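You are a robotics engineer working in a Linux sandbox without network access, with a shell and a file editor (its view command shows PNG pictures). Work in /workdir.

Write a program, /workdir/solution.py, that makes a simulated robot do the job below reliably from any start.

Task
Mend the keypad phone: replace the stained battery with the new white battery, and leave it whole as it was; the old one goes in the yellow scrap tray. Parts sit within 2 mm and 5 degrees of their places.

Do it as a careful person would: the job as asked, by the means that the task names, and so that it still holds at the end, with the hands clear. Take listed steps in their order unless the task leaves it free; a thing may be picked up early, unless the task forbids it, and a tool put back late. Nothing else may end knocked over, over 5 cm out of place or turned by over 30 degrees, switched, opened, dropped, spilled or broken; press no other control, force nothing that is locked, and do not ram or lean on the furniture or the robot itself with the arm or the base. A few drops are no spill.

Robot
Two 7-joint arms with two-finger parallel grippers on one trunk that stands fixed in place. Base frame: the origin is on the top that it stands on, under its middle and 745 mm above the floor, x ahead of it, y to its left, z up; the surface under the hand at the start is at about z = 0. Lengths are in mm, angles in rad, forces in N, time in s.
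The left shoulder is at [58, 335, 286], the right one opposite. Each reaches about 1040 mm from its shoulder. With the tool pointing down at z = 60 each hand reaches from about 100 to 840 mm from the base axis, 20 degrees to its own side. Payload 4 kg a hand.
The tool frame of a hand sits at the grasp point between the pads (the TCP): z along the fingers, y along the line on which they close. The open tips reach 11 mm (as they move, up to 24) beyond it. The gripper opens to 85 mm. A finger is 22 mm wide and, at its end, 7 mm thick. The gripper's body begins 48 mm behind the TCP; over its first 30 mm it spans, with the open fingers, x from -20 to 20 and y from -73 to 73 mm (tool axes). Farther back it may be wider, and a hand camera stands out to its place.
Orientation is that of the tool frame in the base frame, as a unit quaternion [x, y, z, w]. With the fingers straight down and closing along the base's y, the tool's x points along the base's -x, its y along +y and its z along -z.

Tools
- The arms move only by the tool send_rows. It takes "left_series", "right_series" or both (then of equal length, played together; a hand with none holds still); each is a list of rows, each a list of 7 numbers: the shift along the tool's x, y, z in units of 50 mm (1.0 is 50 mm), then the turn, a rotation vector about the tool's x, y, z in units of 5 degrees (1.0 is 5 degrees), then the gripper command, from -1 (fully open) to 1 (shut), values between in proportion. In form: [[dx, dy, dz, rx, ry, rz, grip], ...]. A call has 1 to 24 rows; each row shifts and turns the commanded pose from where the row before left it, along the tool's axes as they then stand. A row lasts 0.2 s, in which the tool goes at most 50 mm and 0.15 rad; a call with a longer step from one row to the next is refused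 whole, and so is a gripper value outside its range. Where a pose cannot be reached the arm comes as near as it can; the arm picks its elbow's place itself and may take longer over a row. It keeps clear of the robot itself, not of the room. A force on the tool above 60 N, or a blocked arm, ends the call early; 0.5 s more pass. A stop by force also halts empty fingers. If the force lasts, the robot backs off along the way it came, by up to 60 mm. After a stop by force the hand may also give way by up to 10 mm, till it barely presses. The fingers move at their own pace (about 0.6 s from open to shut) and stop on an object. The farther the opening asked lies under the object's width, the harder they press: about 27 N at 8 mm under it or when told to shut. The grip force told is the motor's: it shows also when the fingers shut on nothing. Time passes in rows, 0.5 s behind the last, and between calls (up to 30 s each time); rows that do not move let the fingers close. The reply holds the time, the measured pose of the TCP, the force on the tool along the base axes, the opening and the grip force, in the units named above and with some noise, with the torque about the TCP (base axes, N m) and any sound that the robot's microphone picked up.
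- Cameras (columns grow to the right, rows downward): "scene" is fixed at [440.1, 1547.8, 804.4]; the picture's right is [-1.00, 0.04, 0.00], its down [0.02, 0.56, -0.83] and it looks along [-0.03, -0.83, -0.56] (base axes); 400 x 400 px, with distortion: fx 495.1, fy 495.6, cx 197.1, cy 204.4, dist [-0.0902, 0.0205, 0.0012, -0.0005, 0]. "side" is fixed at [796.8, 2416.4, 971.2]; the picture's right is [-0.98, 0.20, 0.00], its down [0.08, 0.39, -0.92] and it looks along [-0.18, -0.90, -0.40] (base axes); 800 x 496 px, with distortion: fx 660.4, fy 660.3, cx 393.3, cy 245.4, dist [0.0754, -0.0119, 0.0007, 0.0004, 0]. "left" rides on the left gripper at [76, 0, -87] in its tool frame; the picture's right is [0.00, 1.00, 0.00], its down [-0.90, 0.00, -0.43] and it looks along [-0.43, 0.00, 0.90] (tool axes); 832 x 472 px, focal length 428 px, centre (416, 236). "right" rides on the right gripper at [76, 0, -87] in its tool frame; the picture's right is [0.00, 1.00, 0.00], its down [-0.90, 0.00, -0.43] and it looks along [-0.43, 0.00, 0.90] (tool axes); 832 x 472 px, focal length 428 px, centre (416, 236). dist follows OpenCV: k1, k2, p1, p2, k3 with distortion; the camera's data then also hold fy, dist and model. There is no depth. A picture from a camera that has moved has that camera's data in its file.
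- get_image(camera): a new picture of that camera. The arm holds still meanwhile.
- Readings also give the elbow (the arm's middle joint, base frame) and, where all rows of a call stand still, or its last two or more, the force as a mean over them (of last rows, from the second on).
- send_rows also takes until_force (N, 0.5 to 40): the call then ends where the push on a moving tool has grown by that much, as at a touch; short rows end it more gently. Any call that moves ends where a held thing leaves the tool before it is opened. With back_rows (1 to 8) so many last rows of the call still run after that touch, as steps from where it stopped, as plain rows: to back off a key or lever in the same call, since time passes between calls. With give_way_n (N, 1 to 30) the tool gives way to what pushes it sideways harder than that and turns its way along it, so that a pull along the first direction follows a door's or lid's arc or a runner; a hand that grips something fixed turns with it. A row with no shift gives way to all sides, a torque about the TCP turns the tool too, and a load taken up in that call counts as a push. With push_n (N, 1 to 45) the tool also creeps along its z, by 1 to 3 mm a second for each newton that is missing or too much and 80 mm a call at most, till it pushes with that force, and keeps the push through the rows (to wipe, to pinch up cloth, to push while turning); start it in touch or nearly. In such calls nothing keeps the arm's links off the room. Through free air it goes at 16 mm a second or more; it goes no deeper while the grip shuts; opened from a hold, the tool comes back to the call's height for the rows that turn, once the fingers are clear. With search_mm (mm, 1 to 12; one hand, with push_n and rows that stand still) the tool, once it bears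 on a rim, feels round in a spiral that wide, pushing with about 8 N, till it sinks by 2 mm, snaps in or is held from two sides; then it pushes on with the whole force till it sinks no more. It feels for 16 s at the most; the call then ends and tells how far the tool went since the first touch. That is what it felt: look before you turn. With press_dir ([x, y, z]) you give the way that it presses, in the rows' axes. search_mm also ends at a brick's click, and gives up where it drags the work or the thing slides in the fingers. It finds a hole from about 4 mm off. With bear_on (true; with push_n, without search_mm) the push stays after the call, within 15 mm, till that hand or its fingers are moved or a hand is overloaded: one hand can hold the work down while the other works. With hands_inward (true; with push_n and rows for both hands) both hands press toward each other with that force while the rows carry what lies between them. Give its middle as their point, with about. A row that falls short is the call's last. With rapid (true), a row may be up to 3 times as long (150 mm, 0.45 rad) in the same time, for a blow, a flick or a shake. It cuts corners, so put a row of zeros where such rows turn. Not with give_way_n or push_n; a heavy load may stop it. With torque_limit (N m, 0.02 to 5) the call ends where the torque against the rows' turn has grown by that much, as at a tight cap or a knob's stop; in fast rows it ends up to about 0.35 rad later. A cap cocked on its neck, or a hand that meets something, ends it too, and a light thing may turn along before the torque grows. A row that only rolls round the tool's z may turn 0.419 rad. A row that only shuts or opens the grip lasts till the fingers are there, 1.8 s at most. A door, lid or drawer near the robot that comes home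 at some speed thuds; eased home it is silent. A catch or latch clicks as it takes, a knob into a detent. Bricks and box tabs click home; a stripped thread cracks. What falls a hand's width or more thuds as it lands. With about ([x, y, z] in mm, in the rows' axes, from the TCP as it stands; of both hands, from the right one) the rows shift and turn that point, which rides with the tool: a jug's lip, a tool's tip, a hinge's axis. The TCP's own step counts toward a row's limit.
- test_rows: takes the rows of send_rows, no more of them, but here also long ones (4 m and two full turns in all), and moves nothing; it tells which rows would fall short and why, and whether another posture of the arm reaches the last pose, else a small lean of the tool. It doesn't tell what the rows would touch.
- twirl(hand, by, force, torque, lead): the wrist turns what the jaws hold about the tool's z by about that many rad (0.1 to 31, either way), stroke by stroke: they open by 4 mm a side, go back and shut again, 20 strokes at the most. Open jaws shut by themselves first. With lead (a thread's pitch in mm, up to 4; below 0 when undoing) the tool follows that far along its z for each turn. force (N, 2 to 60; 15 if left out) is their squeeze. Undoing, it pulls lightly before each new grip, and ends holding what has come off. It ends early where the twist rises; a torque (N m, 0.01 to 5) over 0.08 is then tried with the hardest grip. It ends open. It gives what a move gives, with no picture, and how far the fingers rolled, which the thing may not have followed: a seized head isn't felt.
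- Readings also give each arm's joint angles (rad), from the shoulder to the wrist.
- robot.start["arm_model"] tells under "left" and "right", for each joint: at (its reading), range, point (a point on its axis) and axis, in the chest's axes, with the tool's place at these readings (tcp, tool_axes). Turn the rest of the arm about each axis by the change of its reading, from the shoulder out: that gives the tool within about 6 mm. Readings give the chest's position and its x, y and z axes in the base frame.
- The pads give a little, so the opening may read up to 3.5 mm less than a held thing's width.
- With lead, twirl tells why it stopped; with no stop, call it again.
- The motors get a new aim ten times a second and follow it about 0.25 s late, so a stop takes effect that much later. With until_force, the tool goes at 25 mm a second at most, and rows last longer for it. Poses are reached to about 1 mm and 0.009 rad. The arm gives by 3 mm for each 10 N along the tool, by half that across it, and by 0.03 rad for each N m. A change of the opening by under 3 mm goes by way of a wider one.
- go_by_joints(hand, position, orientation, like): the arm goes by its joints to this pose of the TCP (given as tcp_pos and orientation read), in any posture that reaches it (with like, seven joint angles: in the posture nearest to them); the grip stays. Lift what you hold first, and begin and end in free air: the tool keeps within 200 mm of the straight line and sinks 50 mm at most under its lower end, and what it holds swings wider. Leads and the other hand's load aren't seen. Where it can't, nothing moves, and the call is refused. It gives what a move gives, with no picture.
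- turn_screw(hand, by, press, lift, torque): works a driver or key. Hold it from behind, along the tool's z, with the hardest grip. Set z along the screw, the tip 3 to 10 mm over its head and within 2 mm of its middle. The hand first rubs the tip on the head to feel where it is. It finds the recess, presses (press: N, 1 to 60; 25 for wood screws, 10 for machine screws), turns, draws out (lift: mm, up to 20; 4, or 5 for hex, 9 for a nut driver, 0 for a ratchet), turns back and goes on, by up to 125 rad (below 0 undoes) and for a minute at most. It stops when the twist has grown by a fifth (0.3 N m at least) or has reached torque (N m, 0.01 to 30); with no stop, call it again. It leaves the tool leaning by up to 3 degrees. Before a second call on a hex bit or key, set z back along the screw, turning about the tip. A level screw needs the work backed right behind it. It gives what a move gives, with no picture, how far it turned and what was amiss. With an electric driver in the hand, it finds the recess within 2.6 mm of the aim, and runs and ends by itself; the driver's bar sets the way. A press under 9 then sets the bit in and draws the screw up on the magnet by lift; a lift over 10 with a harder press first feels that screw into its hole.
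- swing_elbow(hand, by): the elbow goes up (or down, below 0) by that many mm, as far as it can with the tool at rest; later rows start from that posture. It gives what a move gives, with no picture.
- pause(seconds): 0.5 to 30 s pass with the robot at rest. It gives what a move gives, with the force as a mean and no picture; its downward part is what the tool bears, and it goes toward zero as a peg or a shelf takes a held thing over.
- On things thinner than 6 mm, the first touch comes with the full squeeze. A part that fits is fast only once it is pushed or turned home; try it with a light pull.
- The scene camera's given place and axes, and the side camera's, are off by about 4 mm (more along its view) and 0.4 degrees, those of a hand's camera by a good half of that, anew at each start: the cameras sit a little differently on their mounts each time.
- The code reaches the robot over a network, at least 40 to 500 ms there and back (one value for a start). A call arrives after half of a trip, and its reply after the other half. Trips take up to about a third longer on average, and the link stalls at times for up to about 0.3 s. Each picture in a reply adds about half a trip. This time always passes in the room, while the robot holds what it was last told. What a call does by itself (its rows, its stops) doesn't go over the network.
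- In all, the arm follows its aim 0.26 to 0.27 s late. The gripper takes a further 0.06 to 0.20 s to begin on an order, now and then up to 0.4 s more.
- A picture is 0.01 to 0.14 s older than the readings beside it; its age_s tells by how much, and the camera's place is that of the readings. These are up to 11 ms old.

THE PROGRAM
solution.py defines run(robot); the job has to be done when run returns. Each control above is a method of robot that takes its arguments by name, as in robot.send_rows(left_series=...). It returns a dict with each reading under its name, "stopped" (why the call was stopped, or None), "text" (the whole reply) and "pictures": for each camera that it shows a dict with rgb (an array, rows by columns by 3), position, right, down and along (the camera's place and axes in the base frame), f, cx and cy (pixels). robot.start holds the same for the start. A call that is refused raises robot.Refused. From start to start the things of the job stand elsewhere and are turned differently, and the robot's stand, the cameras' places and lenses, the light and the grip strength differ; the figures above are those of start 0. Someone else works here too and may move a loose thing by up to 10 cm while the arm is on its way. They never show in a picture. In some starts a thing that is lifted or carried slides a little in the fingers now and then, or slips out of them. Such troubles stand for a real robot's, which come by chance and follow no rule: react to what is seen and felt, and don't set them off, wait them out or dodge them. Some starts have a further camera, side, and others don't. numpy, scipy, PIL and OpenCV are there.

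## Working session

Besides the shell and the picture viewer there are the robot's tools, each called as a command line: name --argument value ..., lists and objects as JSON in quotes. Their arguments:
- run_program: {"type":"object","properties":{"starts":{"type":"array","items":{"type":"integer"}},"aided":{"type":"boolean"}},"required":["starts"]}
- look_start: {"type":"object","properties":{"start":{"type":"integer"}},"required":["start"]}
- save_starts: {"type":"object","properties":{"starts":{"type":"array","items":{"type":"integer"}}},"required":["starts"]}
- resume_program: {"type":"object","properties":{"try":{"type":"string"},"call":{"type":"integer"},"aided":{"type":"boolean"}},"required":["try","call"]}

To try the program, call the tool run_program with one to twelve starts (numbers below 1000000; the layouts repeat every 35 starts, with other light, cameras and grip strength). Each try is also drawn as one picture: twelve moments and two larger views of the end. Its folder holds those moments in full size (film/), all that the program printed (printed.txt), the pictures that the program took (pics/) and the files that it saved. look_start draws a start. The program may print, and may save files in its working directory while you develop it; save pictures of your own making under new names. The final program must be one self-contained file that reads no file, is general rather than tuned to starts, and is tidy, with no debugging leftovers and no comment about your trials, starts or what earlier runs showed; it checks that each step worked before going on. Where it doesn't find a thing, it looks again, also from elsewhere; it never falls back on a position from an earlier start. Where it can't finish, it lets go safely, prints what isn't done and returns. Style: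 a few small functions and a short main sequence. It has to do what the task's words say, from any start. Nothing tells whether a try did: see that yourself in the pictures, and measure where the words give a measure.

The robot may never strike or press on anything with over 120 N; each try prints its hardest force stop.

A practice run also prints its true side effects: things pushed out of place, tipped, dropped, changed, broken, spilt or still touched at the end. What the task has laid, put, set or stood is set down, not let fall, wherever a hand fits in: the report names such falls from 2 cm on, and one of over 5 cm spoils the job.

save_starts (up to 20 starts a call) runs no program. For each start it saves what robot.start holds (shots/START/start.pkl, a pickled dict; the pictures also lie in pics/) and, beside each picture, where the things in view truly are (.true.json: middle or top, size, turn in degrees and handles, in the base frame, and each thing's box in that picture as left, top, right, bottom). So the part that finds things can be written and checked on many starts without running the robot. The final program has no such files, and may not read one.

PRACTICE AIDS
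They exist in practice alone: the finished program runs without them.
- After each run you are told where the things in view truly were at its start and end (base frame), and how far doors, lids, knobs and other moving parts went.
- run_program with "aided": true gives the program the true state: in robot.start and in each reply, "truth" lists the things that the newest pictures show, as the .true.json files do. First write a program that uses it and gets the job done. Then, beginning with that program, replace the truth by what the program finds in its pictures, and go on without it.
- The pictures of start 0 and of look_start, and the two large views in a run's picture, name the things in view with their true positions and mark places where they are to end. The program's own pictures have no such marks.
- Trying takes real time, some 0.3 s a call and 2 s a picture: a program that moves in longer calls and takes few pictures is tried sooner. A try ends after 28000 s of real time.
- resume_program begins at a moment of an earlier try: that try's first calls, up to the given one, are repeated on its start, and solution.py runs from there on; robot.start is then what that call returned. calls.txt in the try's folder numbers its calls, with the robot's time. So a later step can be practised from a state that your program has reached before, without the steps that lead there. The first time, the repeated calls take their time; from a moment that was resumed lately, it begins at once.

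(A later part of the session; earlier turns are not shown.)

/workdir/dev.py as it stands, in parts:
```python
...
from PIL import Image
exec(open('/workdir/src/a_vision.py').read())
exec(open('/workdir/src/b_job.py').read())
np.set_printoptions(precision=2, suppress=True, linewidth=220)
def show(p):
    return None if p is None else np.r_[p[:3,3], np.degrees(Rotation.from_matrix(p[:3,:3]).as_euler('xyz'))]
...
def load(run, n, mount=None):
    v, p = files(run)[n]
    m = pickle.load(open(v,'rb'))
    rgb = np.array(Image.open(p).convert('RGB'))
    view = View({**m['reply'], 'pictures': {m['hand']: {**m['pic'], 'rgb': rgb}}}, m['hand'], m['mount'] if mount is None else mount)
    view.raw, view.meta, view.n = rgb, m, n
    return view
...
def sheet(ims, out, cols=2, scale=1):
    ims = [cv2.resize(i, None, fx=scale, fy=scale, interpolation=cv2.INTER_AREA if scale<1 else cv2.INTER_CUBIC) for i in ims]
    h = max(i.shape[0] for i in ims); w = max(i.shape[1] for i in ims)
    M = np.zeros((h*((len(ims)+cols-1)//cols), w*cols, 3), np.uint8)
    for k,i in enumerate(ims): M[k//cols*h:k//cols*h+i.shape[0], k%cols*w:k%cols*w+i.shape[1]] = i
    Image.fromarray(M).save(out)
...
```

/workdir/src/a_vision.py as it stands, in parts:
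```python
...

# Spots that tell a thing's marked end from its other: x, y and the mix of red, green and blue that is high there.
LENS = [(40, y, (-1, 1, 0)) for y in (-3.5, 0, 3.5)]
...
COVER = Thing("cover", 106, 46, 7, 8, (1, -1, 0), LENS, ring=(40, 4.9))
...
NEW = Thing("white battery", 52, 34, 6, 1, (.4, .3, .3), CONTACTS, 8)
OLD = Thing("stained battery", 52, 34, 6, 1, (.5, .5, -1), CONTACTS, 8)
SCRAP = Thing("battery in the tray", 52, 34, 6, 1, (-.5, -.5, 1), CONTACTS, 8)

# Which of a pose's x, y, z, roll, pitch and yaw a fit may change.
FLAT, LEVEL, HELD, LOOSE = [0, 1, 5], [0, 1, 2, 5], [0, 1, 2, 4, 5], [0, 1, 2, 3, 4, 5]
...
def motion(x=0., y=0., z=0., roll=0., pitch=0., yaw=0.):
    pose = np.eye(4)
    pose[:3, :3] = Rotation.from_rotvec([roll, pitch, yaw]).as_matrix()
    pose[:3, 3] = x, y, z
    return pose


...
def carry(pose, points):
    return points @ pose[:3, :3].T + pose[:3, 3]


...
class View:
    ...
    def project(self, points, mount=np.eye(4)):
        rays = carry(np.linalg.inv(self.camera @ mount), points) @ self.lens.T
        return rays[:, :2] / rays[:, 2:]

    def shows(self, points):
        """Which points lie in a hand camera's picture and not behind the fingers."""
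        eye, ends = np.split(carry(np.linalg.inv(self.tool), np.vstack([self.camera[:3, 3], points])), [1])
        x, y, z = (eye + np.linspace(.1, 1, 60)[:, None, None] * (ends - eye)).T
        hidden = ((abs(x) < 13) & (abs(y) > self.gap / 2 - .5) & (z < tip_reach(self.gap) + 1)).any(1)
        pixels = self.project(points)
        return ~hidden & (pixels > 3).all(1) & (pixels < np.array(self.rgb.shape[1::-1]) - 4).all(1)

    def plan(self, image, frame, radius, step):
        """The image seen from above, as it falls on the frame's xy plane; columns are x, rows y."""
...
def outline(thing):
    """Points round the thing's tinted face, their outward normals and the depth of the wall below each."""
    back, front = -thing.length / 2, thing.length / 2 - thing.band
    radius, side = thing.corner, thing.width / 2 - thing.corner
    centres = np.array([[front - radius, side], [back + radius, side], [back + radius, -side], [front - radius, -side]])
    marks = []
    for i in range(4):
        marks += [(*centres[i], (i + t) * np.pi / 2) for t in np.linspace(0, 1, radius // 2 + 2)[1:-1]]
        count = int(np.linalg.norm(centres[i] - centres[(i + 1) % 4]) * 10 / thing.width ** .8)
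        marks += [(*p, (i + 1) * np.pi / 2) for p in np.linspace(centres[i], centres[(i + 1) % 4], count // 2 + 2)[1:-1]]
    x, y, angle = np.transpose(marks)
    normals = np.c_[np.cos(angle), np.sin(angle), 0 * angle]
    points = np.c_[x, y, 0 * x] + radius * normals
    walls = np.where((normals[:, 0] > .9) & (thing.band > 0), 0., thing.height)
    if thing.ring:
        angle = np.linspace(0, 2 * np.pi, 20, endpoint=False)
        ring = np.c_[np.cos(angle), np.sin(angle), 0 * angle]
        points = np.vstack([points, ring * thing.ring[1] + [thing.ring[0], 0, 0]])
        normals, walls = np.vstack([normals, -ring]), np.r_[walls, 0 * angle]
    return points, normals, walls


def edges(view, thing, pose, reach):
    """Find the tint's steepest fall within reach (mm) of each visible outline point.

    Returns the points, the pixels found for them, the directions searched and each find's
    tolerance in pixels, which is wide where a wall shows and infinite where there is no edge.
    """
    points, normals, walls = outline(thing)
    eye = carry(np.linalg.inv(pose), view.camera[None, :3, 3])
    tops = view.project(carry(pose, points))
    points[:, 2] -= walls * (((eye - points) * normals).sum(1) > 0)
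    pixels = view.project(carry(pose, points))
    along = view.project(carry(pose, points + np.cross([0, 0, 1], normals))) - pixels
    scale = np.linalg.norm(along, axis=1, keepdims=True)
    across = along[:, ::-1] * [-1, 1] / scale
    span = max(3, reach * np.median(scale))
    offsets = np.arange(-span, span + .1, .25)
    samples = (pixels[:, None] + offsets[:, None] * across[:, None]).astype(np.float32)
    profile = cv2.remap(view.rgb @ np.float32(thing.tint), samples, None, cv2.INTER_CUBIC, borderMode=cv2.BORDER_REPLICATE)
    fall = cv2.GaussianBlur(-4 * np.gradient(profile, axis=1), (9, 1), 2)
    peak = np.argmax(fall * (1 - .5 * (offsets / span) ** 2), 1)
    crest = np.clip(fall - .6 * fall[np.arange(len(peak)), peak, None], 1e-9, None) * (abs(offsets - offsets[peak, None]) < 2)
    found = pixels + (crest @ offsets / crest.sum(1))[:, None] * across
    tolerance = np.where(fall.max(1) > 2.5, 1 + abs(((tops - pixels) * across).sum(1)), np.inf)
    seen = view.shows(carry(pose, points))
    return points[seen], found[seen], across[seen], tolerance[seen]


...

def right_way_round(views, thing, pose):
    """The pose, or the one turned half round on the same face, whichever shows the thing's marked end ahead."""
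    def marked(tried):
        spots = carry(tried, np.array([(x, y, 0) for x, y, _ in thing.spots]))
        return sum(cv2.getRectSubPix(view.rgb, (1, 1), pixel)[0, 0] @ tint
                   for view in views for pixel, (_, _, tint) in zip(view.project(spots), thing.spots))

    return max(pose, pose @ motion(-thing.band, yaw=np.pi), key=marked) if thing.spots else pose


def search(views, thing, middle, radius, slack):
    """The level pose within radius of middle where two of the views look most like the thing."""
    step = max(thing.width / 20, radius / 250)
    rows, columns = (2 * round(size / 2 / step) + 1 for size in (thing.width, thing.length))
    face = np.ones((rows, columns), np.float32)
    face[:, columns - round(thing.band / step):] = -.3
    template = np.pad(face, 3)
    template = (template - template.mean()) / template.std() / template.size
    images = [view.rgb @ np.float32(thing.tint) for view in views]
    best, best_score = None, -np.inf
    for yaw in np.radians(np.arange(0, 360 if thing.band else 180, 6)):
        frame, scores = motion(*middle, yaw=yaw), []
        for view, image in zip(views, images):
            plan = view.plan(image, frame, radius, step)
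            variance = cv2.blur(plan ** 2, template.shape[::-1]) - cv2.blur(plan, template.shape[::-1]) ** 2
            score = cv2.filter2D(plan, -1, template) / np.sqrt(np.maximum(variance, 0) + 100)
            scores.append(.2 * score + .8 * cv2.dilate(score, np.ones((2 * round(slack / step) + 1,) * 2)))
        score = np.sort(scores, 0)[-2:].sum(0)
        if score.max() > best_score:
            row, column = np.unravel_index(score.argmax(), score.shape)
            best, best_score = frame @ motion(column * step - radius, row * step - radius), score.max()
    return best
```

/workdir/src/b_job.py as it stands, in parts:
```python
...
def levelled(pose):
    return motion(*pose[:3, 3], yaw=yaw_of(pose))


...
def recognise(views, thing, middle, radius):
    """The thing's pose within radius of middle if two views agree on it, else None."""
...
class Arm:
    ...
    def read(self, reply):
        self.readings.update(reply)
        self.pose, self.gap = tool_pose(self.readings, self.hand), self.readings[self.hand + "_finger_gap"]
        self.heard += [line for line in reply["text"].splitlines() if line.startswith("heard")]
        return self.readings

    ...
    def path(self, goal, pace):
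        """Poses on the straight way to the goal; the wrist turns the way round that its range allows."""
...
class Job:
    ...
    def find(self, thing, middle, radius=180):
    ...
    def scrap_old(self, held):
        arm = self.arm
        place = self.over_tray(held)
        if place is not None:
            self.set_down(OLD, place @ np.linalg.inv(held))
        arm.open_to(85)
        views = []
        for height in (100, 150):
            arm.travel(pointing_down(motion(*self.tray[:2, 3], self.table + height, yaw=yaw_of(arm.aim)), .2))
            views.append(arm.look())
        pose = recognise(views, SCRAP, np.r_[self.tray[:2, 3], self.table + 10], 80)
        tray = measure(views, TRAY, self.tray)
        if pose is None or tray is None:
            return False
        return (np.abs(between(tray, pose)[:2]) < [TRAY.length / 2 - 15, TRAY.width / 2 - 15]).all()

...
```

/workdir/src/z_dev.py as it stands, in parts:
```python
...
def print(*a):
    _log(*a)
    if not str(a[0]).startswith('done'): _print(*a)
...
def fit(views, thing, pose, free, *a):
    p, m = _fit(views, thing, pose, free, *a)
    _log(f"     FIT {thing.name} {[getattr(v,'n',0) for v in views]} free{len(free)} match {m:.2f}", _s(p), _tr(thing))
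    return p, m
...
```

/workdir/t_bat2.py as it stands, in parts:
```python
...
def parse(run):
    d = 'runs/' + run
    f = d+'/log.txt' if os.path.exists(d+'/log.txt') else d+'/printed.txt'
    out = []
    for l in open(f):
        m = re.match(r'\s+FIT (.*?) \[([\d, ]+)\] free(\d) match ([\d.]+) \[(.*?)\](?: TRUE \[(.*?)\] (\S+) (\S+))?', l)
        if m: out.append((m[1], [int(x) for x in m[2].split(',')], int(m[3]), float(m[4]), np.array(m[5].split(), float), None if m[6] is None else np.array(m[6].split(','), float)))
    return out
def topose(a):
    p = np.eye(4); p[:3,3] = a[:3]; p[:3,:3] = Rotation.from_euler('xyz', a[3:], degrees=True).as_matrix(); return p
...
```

View /workdir/v1.png

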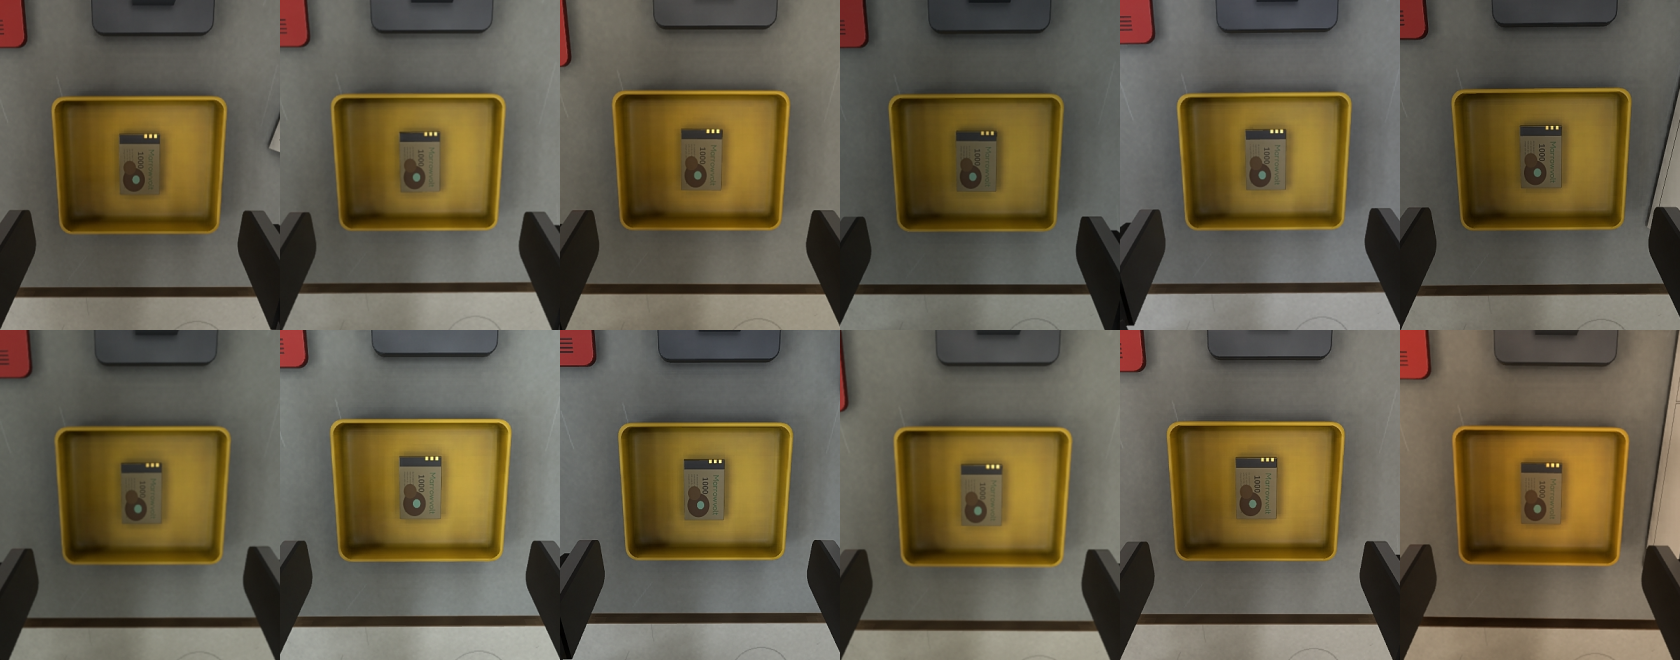

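```bash
cd /workdir && cat > scan.py <<'E'
import sys, glob, re
for d in sorted(glob.glob(f'runs/{sys.argv[1]}_start*'), key=lambda d: int(d.split('start')[1])):
    L = open(d+'/log.txt').read().split('\n'); out = []; last = ''; fa = False; n = 0
    for l in L:
        m = re.match(r'\s+(\d+) ', l)
        if m: n = m[1]
        if 'find_again' in l and not fa: out.append(f'{n}:AGAIN')
        if m: fa = 'find_again' in l
        if 'left the tool' in l: out.append(f'{n}:LOST')
        if 'stopped' in l and 'TOUCH' not in l and 'left the tool' not in l: out.append(f'{n}:' + l[l.find('stopped'):][:90])
        if 'TOUCH' in l and ('close_in' in l or 'feel<pick' in l): out.append(f'{n}:TOUCH-pick')
        if 'heard' in l:
            h = re.findall(r"heard: ([^']*)", l)
            if h not in (['pop'], ['snap']): out.append(f'{n}:{h}')
        if 'short' in l: out.append(f'{n}:short')
        if 'INHAND' in l:
            a, b = [[float(x) for x in g.split()] for g in re.findall(r'\[(.*?)\]', l)]
            big = max(abs(x-y) for x, y in zip(a, b)) > 1.6
            out.append(f"{n}:in-{l.split()[1][0]}" + (f"(slid {[round(x-y,1) for x,y in zip(a,b)]})" if big else ''))
        if 'SEATED' in l and 'False' in l: out.append(f'{n}:NOTSEATED')
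        if l.startswith('done'): out.append('|')
    print(d.split('start')[1], ' '.join(out), f'[{n}]')
E
python3 scan.py 013
```

```text
1 | | 72:AGAIN 83:AGAIN 116:AGAIN 127:AGAIN 152:stopped: could not find the stained battery; not done: put the stained battery in the tray [154]
2 | | 74:AGAIN 96:stopped: could not find the stained battery; not done: put the stained battery in the tray [98]
3 | | 74:AGAIN 85:AGAIN 108:AGAIN 133:stopped: could not find the stained battery; not done: put the stained battery in the tray [135]
4 | | | 88:in-w 93:in-w 98:in-w | 120:in-c | [130]
5 | | | 83:in-w | 106:in-c | [116]
7 | | 71:AGAIN 82:AGAIN 107:stopped: could not find the stained battery; not done: put the stained battery in the tray [109]
8 | | 63:AGAIN 82:AGAIN 128:AGAIN 139:AGAIN 164:stopped: could not find the stained battery; not done: put the stained battery in the tray [166]
9 | | | 82:in-w(slid [-2.9, 0.2, 2.9, -0.0, -10.2, 0.3]) 90:NOTSEATED 92:AGAIN 115:in-w | 137:in-c | [147]
10 | | | 85:in-w 90:in-w | 111:in-c | [121]
11 | 40:LOST 42:AGAIN 59:AGAIN 71:TOUCH-pick 76:LOST 78:AGAIN | 126:AGAIN 140:AGAIN 165:stopped: could not find the stained battery; not done: put the stained battery in the tray [167]
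13 | | 72:AGAIN 83:AGAIN 108:stopped: could not find the stained battery; not done: put the stained battery in the tray [110]
14 | | | 84:in-w(slid [-2.5, -0.3, 2.2, 0.0, -6.6, -0.2]) 92:NOTSEATED 94:AGAIN 112:in-w 117:in-w | 140:in-c | [150]
```

```bash
cd /workdir && grep -v "FIT holder" runs/013_start11/log.txt | sed -n '/done: find/,/done: take/p' | grep -v "travel<find" | cut -c1-160 | sed -n '8,75p'; echo; grep -v "FIT holder" runs/013_start9/log.txt | sed -n '/^  7[0-9] /,/^  92 /p' | cut -c1-160
```

```text
  34 LOOK close_in<pick 
     FIT cover [32, 34] free4 match 1.00 [463.28 520.43 38.75 0.00 0.00 44.99] TRUE [463.0, 520.0, 35.0] -135.0 0
  35 t80.7 feel<close_in<pick n6 463.0 519.9 54.1 -0.2 0.1 45.1 f 1 gap 60.4 
  36 LOOK close_in<pick 
     FIT cover [36] free4 match 1.00 [463.02 520.22 38.82 0.00 0.00 45.02] TRUE [463.0, 520.0, 35.0] -135.0 0
  37 t82.5 open_to<pick n1 463.0 520.0 54.5 -0.1 -0.1 45.1 f 1 gap 46.1 
  38 t84.1 feel<pick n4 463.1 519.8 61.4 -0.1 -0.1 45.1 f 1 gap 46.1 ['heard: pop']
  39 t85.3 pick n1 462.8 519.3 70.7 -0.1 -0.1 45.1 f 1 gap 46.1 
  40 t87.1 travel<bring<lay_cover_aside n8 397.8 544.0 70.7 -0.2 0.1 45.2 f 1 gap 34.4 ['stopped in row 5 (left hand): the held thing left the tool; the command
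  41 t88.8 open_to n1 398.4 543.1 70.7 -0.2 0.1 45.1 f 1 gap 85.2 
  44 LOOK find<find_again 
  47 LOOK find<find_again 
     FIT cover [44, 47] free4 match 0.51 [406.44 540.91 9.96 0.00 0.00 46.90] TRUE [406.0, 540.0, 13.0] -135.0 26
     FIT cover [44, 47] free4 match 0.51 [406.45 540.90 9.99 0.00 0.00 46.90] TRUE [406.0, 540.0, 13.0] -135.0 26
     FIT cover [44, 47] free6 match 1.00 [405.14 541.86 16.93 -26.60 0.02 44.97] TRUE [406.0, 540.0, 13.0] -135.0 26
  48 t97.0 open_to<pick n1 398.6 543.5 202.6 0.2 -20.0 45.1 f 1 gap 60.3 
  49 t98.9 travel<close_in<pick n5 400.9 545.9 201.0 -26.3 0.1 44.9 f 1 gap 60.3 
  50 t100.7 travel<close_in<pick n4 401.0 546.1 81.2 -26.6 0.2 44.9 f 2 gap 60.3 
  51 LOOK close_in<pick 
     FIT cover [51] free4 match 1.00 [405.20 541.97 16.78 -26.60 0.06 45.04] TRUE [406.0, 540.0, 13.0] -135.0 26
     FIT cover [51] free6 match 1.00 [405.26 542.04 17.19 -25.83 -0.35 45.16] TRUE [406.0, 540.0, 13.0] -135.0 26
  52 t104.0 feel<close_in<pick n8 400.9 545.5 45.3 -25.9 -0.4 44.9 f 1 gap 60.3 
  53 LOOK close_in<pick 
     FIT cover [51, 53] free4 match 0.96 [405.30 541.90 17.39 -25.84 -0.31 45.24] TRUE [406.0, 540.0, 13.0] -135.0 26
     FIT cover [51, 53] free6 match 0.96 [405.31 541.90 17.42 -25.59 -0.36 45.27] TRUE [406.0, 540.0, 13.0] -135.0 26
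  54 t106.6 feel<close_in<pick n6 400.6 546.6 32.3 -25.7 -0.4 45.2 f 2 gap 60.3 
  55 LOOK close_in<pick 
     FIT cover [55] free4 match 1.00 [405.19 541.71 17.34 -25.59 -0.37 45.25] TRUE [406.0, 540.0, 13.0] -135.0 26
     FIT cover [55] free6 match 1.00 [405.18 541.69 17.23 -25.98 -0.18 45.14] TRUE [406.0, 540.0, 13.0] -135.0 26
  56 t109.2 open_to<pick n1 398.7 550.3 36.1 -25.3 -0.4 45.5 f 13 gap 34.0 
  57 t111.5 open_to<pick n1 397.9 551.2 36.1 -25.3 -0.4 45.5 f 0 gap 60.2 
  58 t112.7 pick n2 400.5 546.2 46.8 -25.2 -0.3 45.5 f 1 gap 60.2 
  61 LOOK find<find_again<pick 
  64 LOOK find<find_again<pick 
     FIT cover [61, 64] free4 match 0.42 [408.54 540.08 8.66 0.00 0.00 45.18] TRUE [408.0, 540.0, 14.0] -135.0 27
     FIT cover [61, 64] free4 match 0.42 [408.54 540.08 8.67 0.00 0.00 45.18] TRUE [408.0, 540.0, 14.0] -135.0 27
     FIT cover [61, 64] free6 match 1.00 [406.74 541.92 17.17 -27.15 0.17 45.02] TRUE [408.0, 540.0, 14.0] -135.0 27
  65 t121.1 open_to<pick n1 401.4 545.5 176.9 0.1 -19.9 45.3 f 0 gap 60.2 
  66 t123.0 travel<close_in<pick n5 402.3 547.2 177.0 -27.0 0.2 45.0 f 1 gap 60.2 
  67 t124.4 travel<close_in<pick n3 403.1 546.0 77.8 -27.1 0.3 44.9 f 0 gap 60.2 
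  68 LOOK close_in<pick 
     FIT cover [68] free4 match 1.00 [406.31 541.68 16.92 -27.15 0.19 45.05] TRUE [408.0, 540.0, 14.0] -135.0 27
     FIT cover [68] free6 match 1.00 [406.32 541.80 17.38 -26.78 -0.31 45.18] TRUE [408.0, 540.0, 14.0] -135.0 27
  69 t127.5 feel<close_in<pick n8 401.5 546.3 44.7 -26.7 -0.2 45.0 f 1 gap 60.2 
  70 LOOK close_in<pick 
     FIT cover [68, 70] free4 match 0.95 [406.65 541.76 17.46 -26.78 -0.27 45.26] TRUE [408.0, 540.0, 14.0] -135.0 27
     FIT cover [68, 70] free6 match 0.93 [406.66 541.75 17.48 -26.29 -0.24 45.28] TRUE [408.0, 540.0, 14.0] -135.0 27
  71 t130.5 feel<close_in<pick n6 401.4 546.1 32.4 -26.3 0.1 45.5 f 1 gap 60.2 ['stopped in row 6 TOUCH']
  72 LOOK close_in<pick 
     FIT cover [72] free4 match 1.00 [406.51 541.82 17.54 -26.29 -0.29 45.18] TRUE [408.0, 540.0, 14.0] -135.0 27
     FIT cover [72] free6 match 1.00 [406.49 541.84 17.50 -26.83 -0.24 45.13] TRUE [408.0, 540.0, 14.0] -135.0 27
  73 t132.5 open_to<pick n1 401.1 547.1 33.9 -26.2 -0.1 45.4 f 5 gap 46.2 
  74 t134.2 feel<pick n4 401.0 546.5 39.3 -26.2 -0.1 45.3 f 1 gap 46.2 
  75 t135.7 pick n3 402.0 546.6 71.3 -26.2 -0.1 45.3 f 1 gap 46.2 
  76 t137.7 travel<bring<lay_cover_aside n5 326.7 570.7 72.9 -3.0 0.1 45.2 f 1 gap 34.2 ['stopped in row 5 (left hand): the held thing left the tool; the comman
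  77 t139.2 open_to n1 326.9 570.7 72.9 -3.1 0.0 45.1 f 1 gap 85.3 
  80 LOOK find<find_again 
  83 LOOK find<find_again 
     FIT cover [80, 83] free4 match 1.00 [349.41 561.97 7.67 0.00 0.00 27.01] TRUE [349.0, 561.0, 4.0] -153.0 0
     FIT cover [80, 83] free4 match 1.00 [349.40 561.97 7.67 0.00 0.00 27.01] TRUE [349.0, 561.0, 4.0] -153.0 0
  84 t148.1 open_to<pick n1 325.8 570.9 202.9 -0.3 -20.1 45.2 f 1 gap 60.2 
  85 t149.9 travel<close_in<pick n5 349.3 561.6 203.3 -0.1 -0.3 27.1 f 1 gap 60.2 
  86 t151.6 travel<close_in<pick n4 348.9 561.4 73.0 -0.1 -0.1 27.1 f 1 gap 60.2 
  87 LOOK close_in<pick 
     FIT cover [87] free4 match 1.00 [349.05 561.68 7.06 0.00 0.00 26.97] TRUE [349.0, 561.0, 4.0] -153.0 0
  88 t154.8 feel<close_in<pick n9 349.5 562.6 37.2 -0.1 -0.2 27.1 f 1 gap 60.2 
  89 LOOK close_in<pick 
     FIT cover [87, 89] free4 match 1.00 [349.08 561.69 7.26 0.00 0.00 26.95] TRUE [349.0, 561.0, 4.0] -153.0 0

  70 t128.6 open_to<pick n1 323.5 396.9 150.0 -0.2 -11.3 44.9 f 1 gap 47.8 
  71 t131.6 travel<close_in<pick n11 478.3 716.7 150.3 -0.1 0.5 75.0 f 1 gap 47.8 
  72 t132.8 travel<close_in<pick n2 478.2 716.2 86.1 -0.1 0.1 75.0 f 1 gap 47.8 
  73 LOOK close_in<pick 
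     FIT white battery [73] free4 match 1.00 [478.53 714.23 18.51 0.00 0.00 75.10] TRUE [479.0, 714.0, 16.0] -105.0 0
  74 t136.0 feel<close_in<pick n9 477.4 715.3 50.1 -0.2 -0.0 75.0 f 1 gap 47.8 
  75 LOOK close_in<pick 
     FIT white battery [73, 75] free4 match 1.00 [478.53 714.29 18.86 0.00 0.00 75.09] TRUE [479.0, 714.0, 16.0] -105.0 0
  76 t138.5 feel<close_in<pick n6 478.8 714.7 37.5 -0.2 -0.0 75.0 f 1 gap 47.8 
  77 LOOK close_in<pick 
     FIT white battery [77] free4 match 1.00 [478.80 713.97 18.49 0.00 0.00 75.09] TRUE [479.0, 714.0, 16.0] -105.0 0
  78 t140.5 open_to<pick n1 478.8 714.7 37.8 -0.2 -0.0 75.0 f 1 gap 33.8 
  79 t142.1 feel<pick n4 478.6 714.6 44.5 -0.2 -0.0 75.0 f 0 gap 33.8 
  80 t143.5 pick n3 477.7 713.7 73.2 -0.2 -0.0 75.0 f 1 gap 33.8 
  81 t146.6 travel<bring<insert<fit_new n11 457.2 512.8 73.4 0.1 -0.0 45.0 f 1 gap 33.8 
  82 LOOK insert<fit_new 
     FIT white battery [82] free5 match 0.92 [454.75 510.47 51.54 0.23 10.21 44.77] TRUE [457.0, 513.0, 51.0] -135.0 0
     INHAND white battery [-3.39 -0.04 21.85 0.13 -10.26 0.28] was [-0.47 -0.21 18.94 0.16 -0.02 -0.04]
  83 t148.5 feel<insert<fit_new n2 455.8 512.2 70.9 -0.1 -10.0 45.2 f 0 gap 33.8 
  84 t149.9 feel<insert<fit_new n3 455.8 512.1 67.1 -0.1 -10.0 45.2 f 1 gap 33.8 
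  85 t152.7 feel<insert<fit_new n10 456.5 512.9 60.0 -0.1 -10.0 45.2 f 1 gap 33.8 ['stopped in row 10 TOUCH']
  86 t155.0 feel<insert<fit_new n8 456.4 513.2 60.1 -0.3 -10.0 45.2 f 1 gap 33.8 ['stopped in row 8 TOUCH']
  87 t156.3 feel<set_down<insert<fit_new n6 456.6 513.0 60.1 -0.3 -10.0 45.2 f 1 gap 33.8 ['stopped in row 3 TOUCH']
  88 t158.0 open_to<let_go<set_down<insert<fit_new n1 456.4 513.0 60.0 -0.5 -10.5 45.3 f 1 gap 45.9 
  89 t159.4 let_go<set_down<insert<fit_new n3 456.1 512.5 99.7 -0.5 -10.5 45.3 f 1 gap 45.9 
  90 LOOK is_seated<fit_new 
     FIT white battery [90] free4 match 0.79 [458.48 514.53 38.84 0.00 0.00 44.86] TRUE [459.0, 515.0, 37.0] -135.0 6
     FIT white battery [90] free6 match 1.00 [459.05 515.08 40.01 0.07 -6.35 44.80] TRUE [459.0, 515.0, 37.0] -135.0 6
     SEATED white battery False [457.04 513.41 37.16 0.00 0.00 44.92]
  91 t161.4 open_to n1 456.0 512.4 99.2 -0.5 -10.5 45.3 f 0 gap 84.8 
  92 t162.8 travel<find<find_again n2 456.9 512.3 159.7 -0.1 -10.6 45.1 f 1 gap 84.8 
```

```bash
cd /workdir && cat > t_faces.py <<'E'
from t_bat2 import *
ims=[]
for run in ('013_start4','013_start9','013_start14'):
    fits = parse(run)
    for th in (OLD, NEW, COVER):
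        f = [f for f in fits if f[0]==th.name and f[2]==4 and len(f[1])==1][1]
        v = load(run, f[1][0]); p = topose(f[4])
        if th is OLD:
            p[2,3] = [g for g in fits if g[0]=='cover' and g[2]==3][0][4][2]-1.5
            p,_ = fit([v], th, p, FLAT, (2,1))
        R, st = (30, .125) if th is not COVER else (60, .25)
        pl = v.plan(v.rgb, p, R, st)
        im = np.clip(pl*1.3,0,255).astype(np.uint8)
        for k in range(-R, R+1, 10):
            c = int((k+R)/st); im[c, ::6] = (0,255,255); im[::6, c] = (0,255,255)
        ims.append(im[60:-60])
        g = lambda x,y: pl[int((y+R)/st)-3:int((y+R)/st)+4, int((x+R)/st)-3:int((x+R)/st)+4].mean((0,1)).round().astype(int).tolist()
        if th is COVER: print(th.name, 'face', g(0,0), g(-25,10), g(25,-12), 'lens', g(40,0), 'ring', g(40,3.8))
        else: print(th.name, 'face', g(15,-3), g(-22,-14), 'band', g(22,5), 'gold', g(24.5,-9.3), 'stain', g(-15,10), g(-3,8), 'mint', g(-13,2.5))
sheet(ims,'v1.png',3)
E
python3 t_faces.py
```

```text
stained battery face [49, 41, 25] [103, 92, 67] band [19, 17, 15] gold [97, 76, 32] stain [42, 30, 20] [30, 18, 6] mint [65, 86, 73]
white battery face [100, 96, 92] [184, 181, 183] band [23, 22, 21] gold [122, 96, 45] stain [113, 109, 104] [70, 65, 57] mint [127, 123, 120]
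cover face [81, 21, 17] [100, 30, 26] [83, 22, 17] lens [4, 4, 11] ring [101, 99, 103]
stained battery face [52, 44, 28] [96, 87, 65] band [20, 18, 17] gold [84, 65, 27] stain [37, 27, 18] [31, 20, 9] mint [58, 77, 66]
white battery face [127, 125, 123] [186, 184, 184] band [24, 22, 22] gold [127, 101, 49] stain [100, 96, 90] [77, 73, 67] mint [107, 102, 96]
cover face [80, 23, 20] [96, 31, 26] [88, 24, 20] lens [3, 5, 12] ring [104, 103, 108]
stained battery face [52, 42, 25] [103, 90, 66] band [19, 16, 12] gold [79, 59, 18] stain [43, 29, 17] [36, 22, 8] mint [65, 84, 71]
white battery face [127, 125, 125] [154, 151, 150] band [24, 21, 18] gold [122, 97, 43] stain [132, 129, 129] [98, 95, 91] mint [115, 111, 107]
cover face [80, 21, 15] [100, 29, 23] [85, 22, 15] lens [4, 5, 10] ring [120, 117, 122]
```

View /workdir/v1.png

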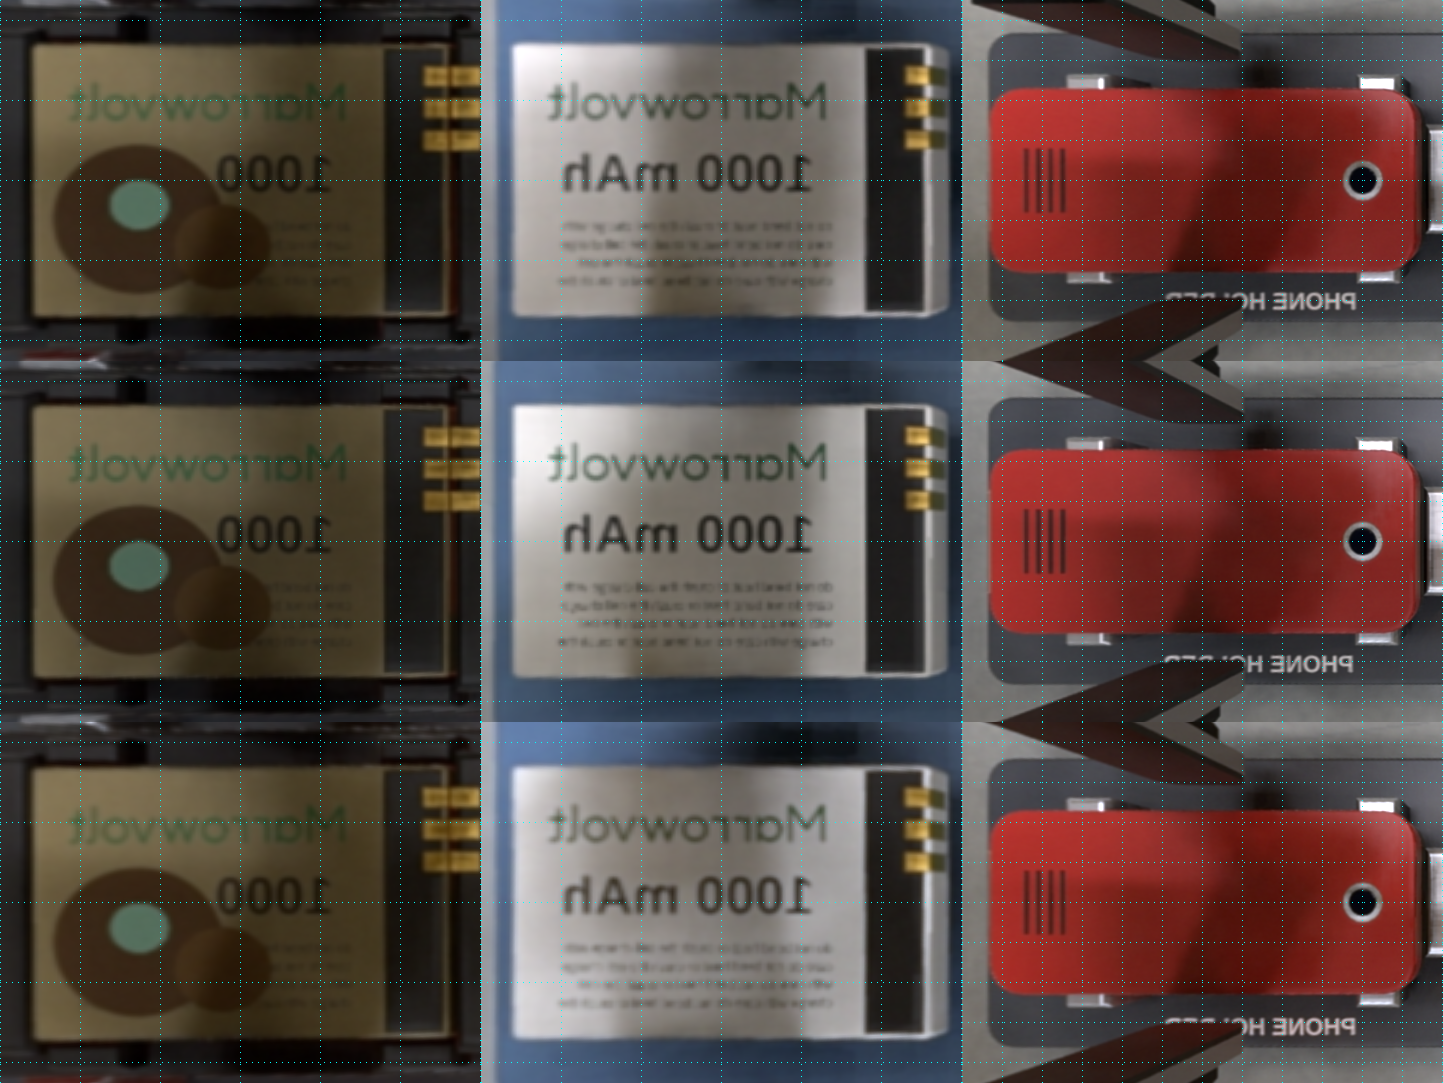

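```bash
cd /workdir && python3 - <<'E'
s = open('src/a_vision.py').read()
old = s[s.index("# Spots that tell"):s.index("# Which of a pose's")]
new = '''BLACK, GREY, WHITE, GOLD, BROWN = (30, 30, 30), (110, 110, 110), (200, 200, 200), (180, 145, 60), (60, 42, 28)

# Marks on a thing's face: middle (x, y), half sizes, shape and colour.
OVAL, BOX = 2, 20
LENS = [(40, 0, 4.9, 4.9, OVAL, WHITE), (40, 0, 3.3, 3.3, OVAL, BLACK)]
CONTACTS = [(22, 0, 4, 17, BOX, BLACK)] + [(24.5, y, 1.5, 1.3, BOX, GOLD) for y in (-13, -9, -5)]
STAINS = [(-12.8, 4.8, 10.5, 9.3, OVAL, BROWN), (-2.3, 8.3, 6, 5.3, OVAL, BROWN), (-12.7, 3, 3.7, 3, OVAL, (105, 135, 115))]

# tints: mixes of red, green and blue in which the thing is brighter than what it may lie on
# band: the length of the black band at a battery's contacts
Thing = namedtuple("Thing", "name length width height corner colour tints marks band", defaults=((), 0))
COVER = Thing("cover", 106, 46, 7, 8, (160, 45, 40), [(1, -1, 0)], LENS)
HOLDER = Thing("holder", 170, 90, 13, 8, BLACK, [(-.33, -.33, -.33)])
TRAY = Thing("tray", 110, 130, 28, 10, (170, 135, 25), [(0, 1, -1)])
NEW = Thing("white battery", 52, 34, 6, 1, WHITE, [(.4, .3, .3)], CONTACTS, 8)
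OLD = Thing("stained battery", 52, 34, 6, 1, (115, 100, 68), [(0, 1, 0), (0, 1, -1), (0, -1, 1)], CONTACTS + STAINS, 8)

'''
s = s.replace(old, new)
s = s.replace('''    if thing.ring:
        angle = np.linspace(0, 2 * np.pi, 20, endpoint=False)
        ring = np.c_[np.cos(angle), np.sin(angle), 0 * angle]
        points = np.vstack([points, ring * thing.ring[1] + [thing.ring[0], 0, 0]])
''','''    if thing.marks is LENS:
        x, y, radius = LENS[0][:3]
        angle = np.linspace(0, 2 * np.pi, 20, endpoint=False)
        ring = np.c_[np.cos(angle), np.sin(angle), 0 * angle]
        points = np.vstack([points, ring * radius + [x, y, 0]])
''')
s = s.replace('''    profile = cv2.remap(view.rgb @ np.float32(thing.tint), samples, None, cv2.INTER_CUBIC, borderMode=cv2.BORDER_REPLICATE)
    fall = cv2.GaussianBlur(-4 * np.gradient(profile, axis=1), (9, 1), 2)
''','''    slope = cv2.GaussianBlur(4 * np.gradient(view.colours(samples), axis=1), (9, 1), 2)
    fall = (-slope @ np.transpose(thing.tints)).max(2)
''')
s = s.replace("    samples = (pixels[:, None] + offsets[:, None] * across[:, None]).astype(np.float32)\n", "    samples = pixels[:, None] + offsets[:, None] * across[:, None]\n")
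s = s.replace('''    def shows(self''','''    def colours(self, pixels):
        return cv2.remap(self.rgb, np.float32(pixels), None, cv2.INTER_CUBIC, borderMode=cv2.BORDER_REPLICATE)

    def shows(self''')
old = s[s.index("def right_way_round"):s.index("    best, best_score = None, -np.inf")]
new = '''def painted(thing, step, margin):
    """A grid (x, y) over the thing's face and a margin round it, and the colours that belong there."""
    counts = (round((size / 2 + margin) / step) for size in (thing.length, thing.width))
    x, y = np.meshgrid(*(step * np.arange(-count, count + 1) for count in counts))
    face = np.where(((abs(x) < thing.length / 2) & (abs(y) < thing.width / 2))[..., None], thing.colour, GREY)
    for mark_x, mark_y, half_x, half_y, shape, colour in thing.marks:
        face[((x - mark_x) / half_x) ** shape + ((y - mark_y) / half_y) ** shape < 1] = colour
    return x, y, np.float32(face)


def likeness(views, thing, pose):
    """How well what the views show at this pose correlates with the thing's face."""
    x, y, face = painted(thing, 1, -1)
    points = carry(pose, np.c_[x.ravel(), y.ravel(), 0 * x.ravel()])
    return np.mean([np.corrcoef(face.ravel(), view.colours(view.project(points)[None]).ravel())[0, 1] for view in views])


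def right_way_round(views, thing, pose):
    """The pose, or the one turned half round on the same face, whichever has the marks where they show."""
    turned = pose @ motion(-thing.band, yaw=np.pi)
    return turned if thing.marks and likeness(views, thing, turned) > likeness(views, thing, pose) else pose


def search(views, thing, middle, radius, slack):
    """The level pose within radius of middle where two of the views look most like the thing."""
    step, tint = max(thing.width / 20, radius / 250), np.float32(thing.tints[0])
    # The stained battery may be lighter or darker than its ground, so only its print counts.
    template = painted(thing, step, -1 if thing is OLD else 3 * step)[2] @ tint
    template = (template - template.mean()) / template.std() / template.size
    images = [view.rgb @ tint for view in views]
'''
s = s.replace(old, new)
open('src/a_vision.py','w').write(s)
s = open('src/b_job.py').read()
s = s.replace("recognise(views, SCRAP,", "recognise(views, OLD,")
open('src/b_job.py','w').write(s)
E
cat > t_like.py <<'E'
from t_bat2 import *
import sys, collections
# single- and two-view fits of known things: z bias and likeness of right, turned and wrong identity
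R = collections.defaultdict(list)
for d in sorted(glob.glob('runs/01[23]_start*')):
    run = os.path.basename(d); fits = parse(run)
    dz = [g for g in fits if g[0]=='cover' and g[2]==3][0][4][2]-38.5
    done=set()
    for f in fits:
        th = {'white battery':NEW,'stained battery':OLD,'battery in the tray':OLD,'cover':COVER}.get(f[0])
        if not th or f[2] not in (4,5) or f[5] is None or (th.name,tuple(f[1])) in done or np.linalg.norm(f[4][:2]-f[5][:2])>3 or f[3]<.7: continue
        done.add((th.name,tuple(f[1])))
        vs = [load(run, n) for n in f[1]]
        p = levelled(topose(f[4])); p[2,3] = f[5][2]+th.height/2+dz
        q, m = fit(vs, th, p, LEVEL, (4,2,1))
        dist = np.linalg.norm(vs[-1].camera[:3,3]-p[:3,3])
        other = {NEW.name:OLD, OLD.name:NEW, COVER.name:COVER}[th.name]
        R[th.name, int(f[5][2]>25), len(vs), int(np.digitize(dist,[135,160,200,300]))].append([m, q[2,3]-p[2,3], likeness(vs,th,q), likeness(vs,th,q)-likeness(vs,th,q@motion(-th.band,yaw=np.pi)), likeness(vs,other,q)])
for k in sorted(R):
    a = np.array(R[k]); print(k, len(a), 'match', a[:,0].min().round(2), 'dz', a[:,1].mean().round(1), a[:,1].min().round(1), a[:,1].max().round(1), 'like', a[:,2].min().round(2), a[:,2].max().round(2), 'margin', a[:,3].min().round(3), 'as other', a[:,4].max().round(2))
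E
python3 t_like.py
```

```text
('cover', 0, 1, 0) 12 match 0.4 dz 0.8 -0.4 6.4 like 0.86 0.92 margin 0.034 as other 0.92
('cover', 0, 1, 1) 3 match 1.0 dz -0.2 -0.2 -0.1 like 0.92 0.96 margin 0.04 as other 0.96
('cover', 0, 1, 2) 25 match 0.54 dz -0.2 -0.6 1.6 like 0.91 0.96 margin 0.034 as other 0.96
('cover', 0, 2, 0) 1 match 1.0 dz -0.1 -0.1 -0.1 like 0.9 0.9 margin 0.056 as other 0.9
('cover', 0, 2, 1) 11 match 0.43 dz 0.5 -0.4 4.8 like 0.9 0.94 margin 0.037 as other 0.94
('cover', 0, 2, 4) 1 match 1.0 dz -0.0 -0.0 -0.0 like 0.87 0.87 margin 0.048 as other 0.87
('cover', 1, 1, 0) 26 match 0.96 dz 0.1 -0.2 1.0 like 0.86 0.93 margin 0.038 as other 0.93
('cover', 1, 1, 1) 2 match 1.0 dz 0.0 -0.0 0.1 like 0.94 0.94 margin 0.047 as other 0.94
('cover', 1, 1, 2) 23 match 1.0 dz -0.0 -0.3 0.2 like 0.93 0.97 margin 0.042 as other 0.97
('cover', 1, 2, 0) 1 match 1.0 dz -0.1 -0.1 -0.1 like 0.92 0.92 margin 0.047 as other 0.92
('cover', 1, 2, 1) 15 match 0.98 dz 0.0 -0.1 0.2 like 0.91 0.95 margin 0.042 as other 0.95
('cover', 1, 2, 4) 13 match 0.75 dz -0.7 -5.9 3.8 like 0.85 0.96 margin -0.046 as other 0.96
('stained battery', 0, 2, 3) 9 match 0.95 dz -1.7 -2.6 -0.9 like 0.85 0.89 margin 0.745 as other 0.36
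('stained battery', 1, 1, 0) 16 match 0.98 dz -0.2 -0.7 0.2 like 0.72 0.8 margin 0.367 as other 0.4
('stained battery', 1, 1, 1) 1 match 1.0 dz -0.5 -0.5 -0.5 like 0.76 0.76 margin 0.432 as other 0.4
('stained battery', 1, 1, 2) 17 match 1.0 dz -0.2 -0.6 0.4 like 0.88 0.92 margin 0.485 as other 0.48
('stained battery', 1, 2, 1) 17 match 0.95 dz -0.1 -0.5 0.3 like 0.81 0.87 margin 0.423 as other 0.46
('stained battery', 1, 3, 4) 1 match 1.0 dz 0.1 0.1 0.1 like 0.89 0.89 margin 0.479 as other 0.44
('white battery', 0, 1, 0) 9 match 0.93 dz -0.5 -0.7 -0.2 like 0.58 0.77 margin 0.017 as other 0.59
('white battery', 0, 1, 2) 9 match 1.0 dz -0.4 -0.8 -0.0 like 0.81 0.88 margin -0.027 as other 0.61
('white battery', 0, 2, 1) 9 match 1.0 dz -0.3 -0.6 -0.0 like 0.72 0.82 margin -0.019 as other 0.61
('white battery', 0, 2, 4) 3 match 1.0 dz 0.7 -0.2 2.0 like 0.92 0.92 margin -0.003 as other 0.51
('white battery', 0, 3, 4) 9 match 1.0 dz 0.3 -1.7 1.4 like 0.83 0.93 margin -0.067 as other 0.54
('white battery', 0, 4, 4) 4 match 1.0 dz -0.0 -1.5 1.2 like 0.92 0.93 margin 0.003 as other 0.52
('white battery', 1, 1, 0) 19 match 0.71 dz -0.2 -1.5 2.6 like 0.32 0.69 margin -0.279 as other 0.45
('white battery', 1, 1, 2) 15 match 0.76 dz -0.1 -1.4 0.9 like 0.71 0.88 margin -0.089 as other 0.59
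('white battery', 1, 2, 1) 3 match 0.71 dz -0.3 -0.9 0.2 like 0.65 0.8 margin -0.031 as other 0.53
('white battery', 1, 2, 3) 2 match 0.79 dz -3.4 -3.8 -3.1 like 0.82 0.83 margin -0.089 as other 0.57
('white battery', 1, 2, 4) 1 match 1.0 dz 1.8 1.8 1.8 like 0.87 0.87 margin -0.051 as other 0.59
```

```bash
cd /workdir && python3 - <<'E'
s = open('src/a_vision.py').read()
old = s[s.index("def likeness"):s.index("def search")]
new = '''def likeness(views, thing, pose, marks_only=False):
    """How well what the views show at this pose correlates with the thing's face."""
    x, y, face = painted(thing, 1, -1)
    used = (face != thing.colour).any(2) | (not marks_only)
    points = carry(pose, np.dstack([x, y, 0 * x])[used])
    seen = np.mean([view.colours(view.project(points)[None]) for view in views], 0)
    return np.corrcoef(face[used].ravel(), seen.ravel())[0, 1]


def right_way_round(views, thing, pose):
    """The pose, or the one turned half round on the same face, whichever has the marks where they show."""
    ways = [pose, pose @ motion(-thing.band, yaw=np.pi)]
    return max(ways, key=lambda way: likeness(views, thing, way, True)) if thing.marks else pose


'''
s = s.replace(old, new)
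open('src/a_vision.py','w').write(s)
s = open('t_like.py').read()
s = s.replace("likeness(vs,th,q)-likeness(vs,th,q@motion(-th.band,yaw=np.pi))", "likeness(vs,th,q,True)-likeness(vs,th,q@motion(-th.band,yaw=np.pi),True)")
s = s.replace("or f[3]<.7", "or f[3]<.7 or abs(f[4][3:5]).max()>3")
open('t_like.py','w').write(s)
E
python3 t_like.py
```

```text
('cover', 0, 1, 0) 10 match 1.0 dz -0.2 -0.4 0.1 like 0.86 0.92 margin 0.912 as other 0.92
('cover', 0, 1, 1) 3 match 1.0 dz -0.2 -0.2 -0.1 like 0.92 0.96 margin 0.922 as other 0.96
('cover', 0, 1, 2) 23 match 1.0 dz -0.4 -0.6 -0.0 like 0.91 0.96 margin 0.841 as other 0.96
('cover', 0, 2, 0) 1 match 1.0 dz -0.1 -0.1 -0.1 like 0.9 0.9 margin 0.982 as other 0.9
('cover', 0, 2, 1) 9 match 0.93 dz -0.3 -0.4 -0.1 like 0.9 0.95 margin 0.871 as other 0.95
('cover', 0, 2, 4) 1 match 1.0 dz -0.0 -0.0 -0.0 like 0.88 0.88 margin 0.79 as other 0.88
('cover', 1, 1, 0) 26 match 0.96 dz 0.1 -0.2 1.0 like 0.86 0.93 margin 0.921 as other 0.93
('cover', 1, 1, 1) 2 match 1.0 dz 0.0 -0.0 0.1 like 0.94 0.94 margin 0.962 as other 0.94
('cover', 1, 1, 2) 23 match 1.0 dz -0.0 -0.3 0.2 like 0.93 0.97 margin 0.91 as other 0.97
('cover', 1, 2, 0) 1 match 1.0 dz -0.1 -0.1 -0.1 like 0.93 0.93 margin 0.971 as other 0.93
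('cover', 1, 2, 1) 15 match 0.98 dz 0.0 -0.1 0.2 like 0.92 0.96 margin 0.924 as other 0.96
('cover', 1, 2, 4) 13 match 0.75 dz -0.7 -5.9 3.8 like 0.87 0.96 margin -0.771 as other 0.96
('stained battery', 0, 2, 3) 9 match 0.95 dz -1.7 -2.6 -0.9 like 0.85 0.89 margin 0.584 as other 0.36
('stained battery', 1, 1, 0) 16 match 0.98 dz -0.2 -0.7 0.2 like 0.72 0.8 margin 0.623 as other 0.4
('stained battery', 1, 1, 1) 1 match 1.0 dz -0.5 -0.5 -0.5 like 0.76 0.76 margin 0.718 as other 0.4
('stained battery', 1, 1, 2) 17 match 1.0 dz -0.2 -0.6 0.4 like 0.88 0.92 margin 0.569 as other 0.48
('stained battery', 1, 2, 1) 17 match 0.95 dz -0.1 -0.5 0.3 like 0.84 0.89 margin 0.609 as other 0.47
('stained battery', 1, 3, 4) 1 match 1.0 dz 0.1 0.1 0.1 like 0.92 0.92 margin 0.514 as other 0.45
('white battery', 0, 1, 0) 9 match 0.93 dz -0.5 -0.7 -0.2 like 0.58 0.77 margin 0.753 as other 0.59
('white battery', 0, 1, 2) 9 match 1.0 dz -0.4 -0.8 -0.0 like 0.81 0.88 margin 0.616 as other 0.61
('white battery', 0, 2, 1) 9 match 1.0 dz -0.3 -0.6 -0.0 like 0.75 0.84 margin 0.608 as other 0.63
('white battery', 0, 2, 4) 3 match 1.0 dz 0.7 -0.2 2.0 like 0.92 0.92 margin 0.756 as other 0.52
('white battery', 0, 3, 4) 9 match 1.0 dz 0.3 -1.7 1.4 like 0.88 0.93 margin 0.529 as other 0.54
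('white battery', 0, 4, 4) 4 match 1.0 dz -0.0 -1.5 1.2 like 0.92 0.93 margin 0.597 as other 0.52
('white battery', 1, 1, 0) 16 match 0.73 dz -0.1 -1.5 2.6 like 0.32 0.69 margin 0.337 as other 0.45
('white battery', 1, 1, 2) 14 match 0.76 dz -0.1 -1.4 0.9 like 0.71 0.88 margin 0.444 as other 0.59
('white battery', 1, 2, 1) 1 match 1.0 dz 0.2 0.2 0.2 like 0.83 0.83 margin 0.512 as other 0.55
('white battery', 1, 2, 3) 2 match 0.79 dz -3.4 -3.8 -3.1 like 0.82 0.84 margin 0.513 as other 0.57
('white battery', 1, 2, 4) 1 match 1.0 dz 1.8 1.8 1.8 like 0.88 0.88 margin 0.924 as other 0.59
```

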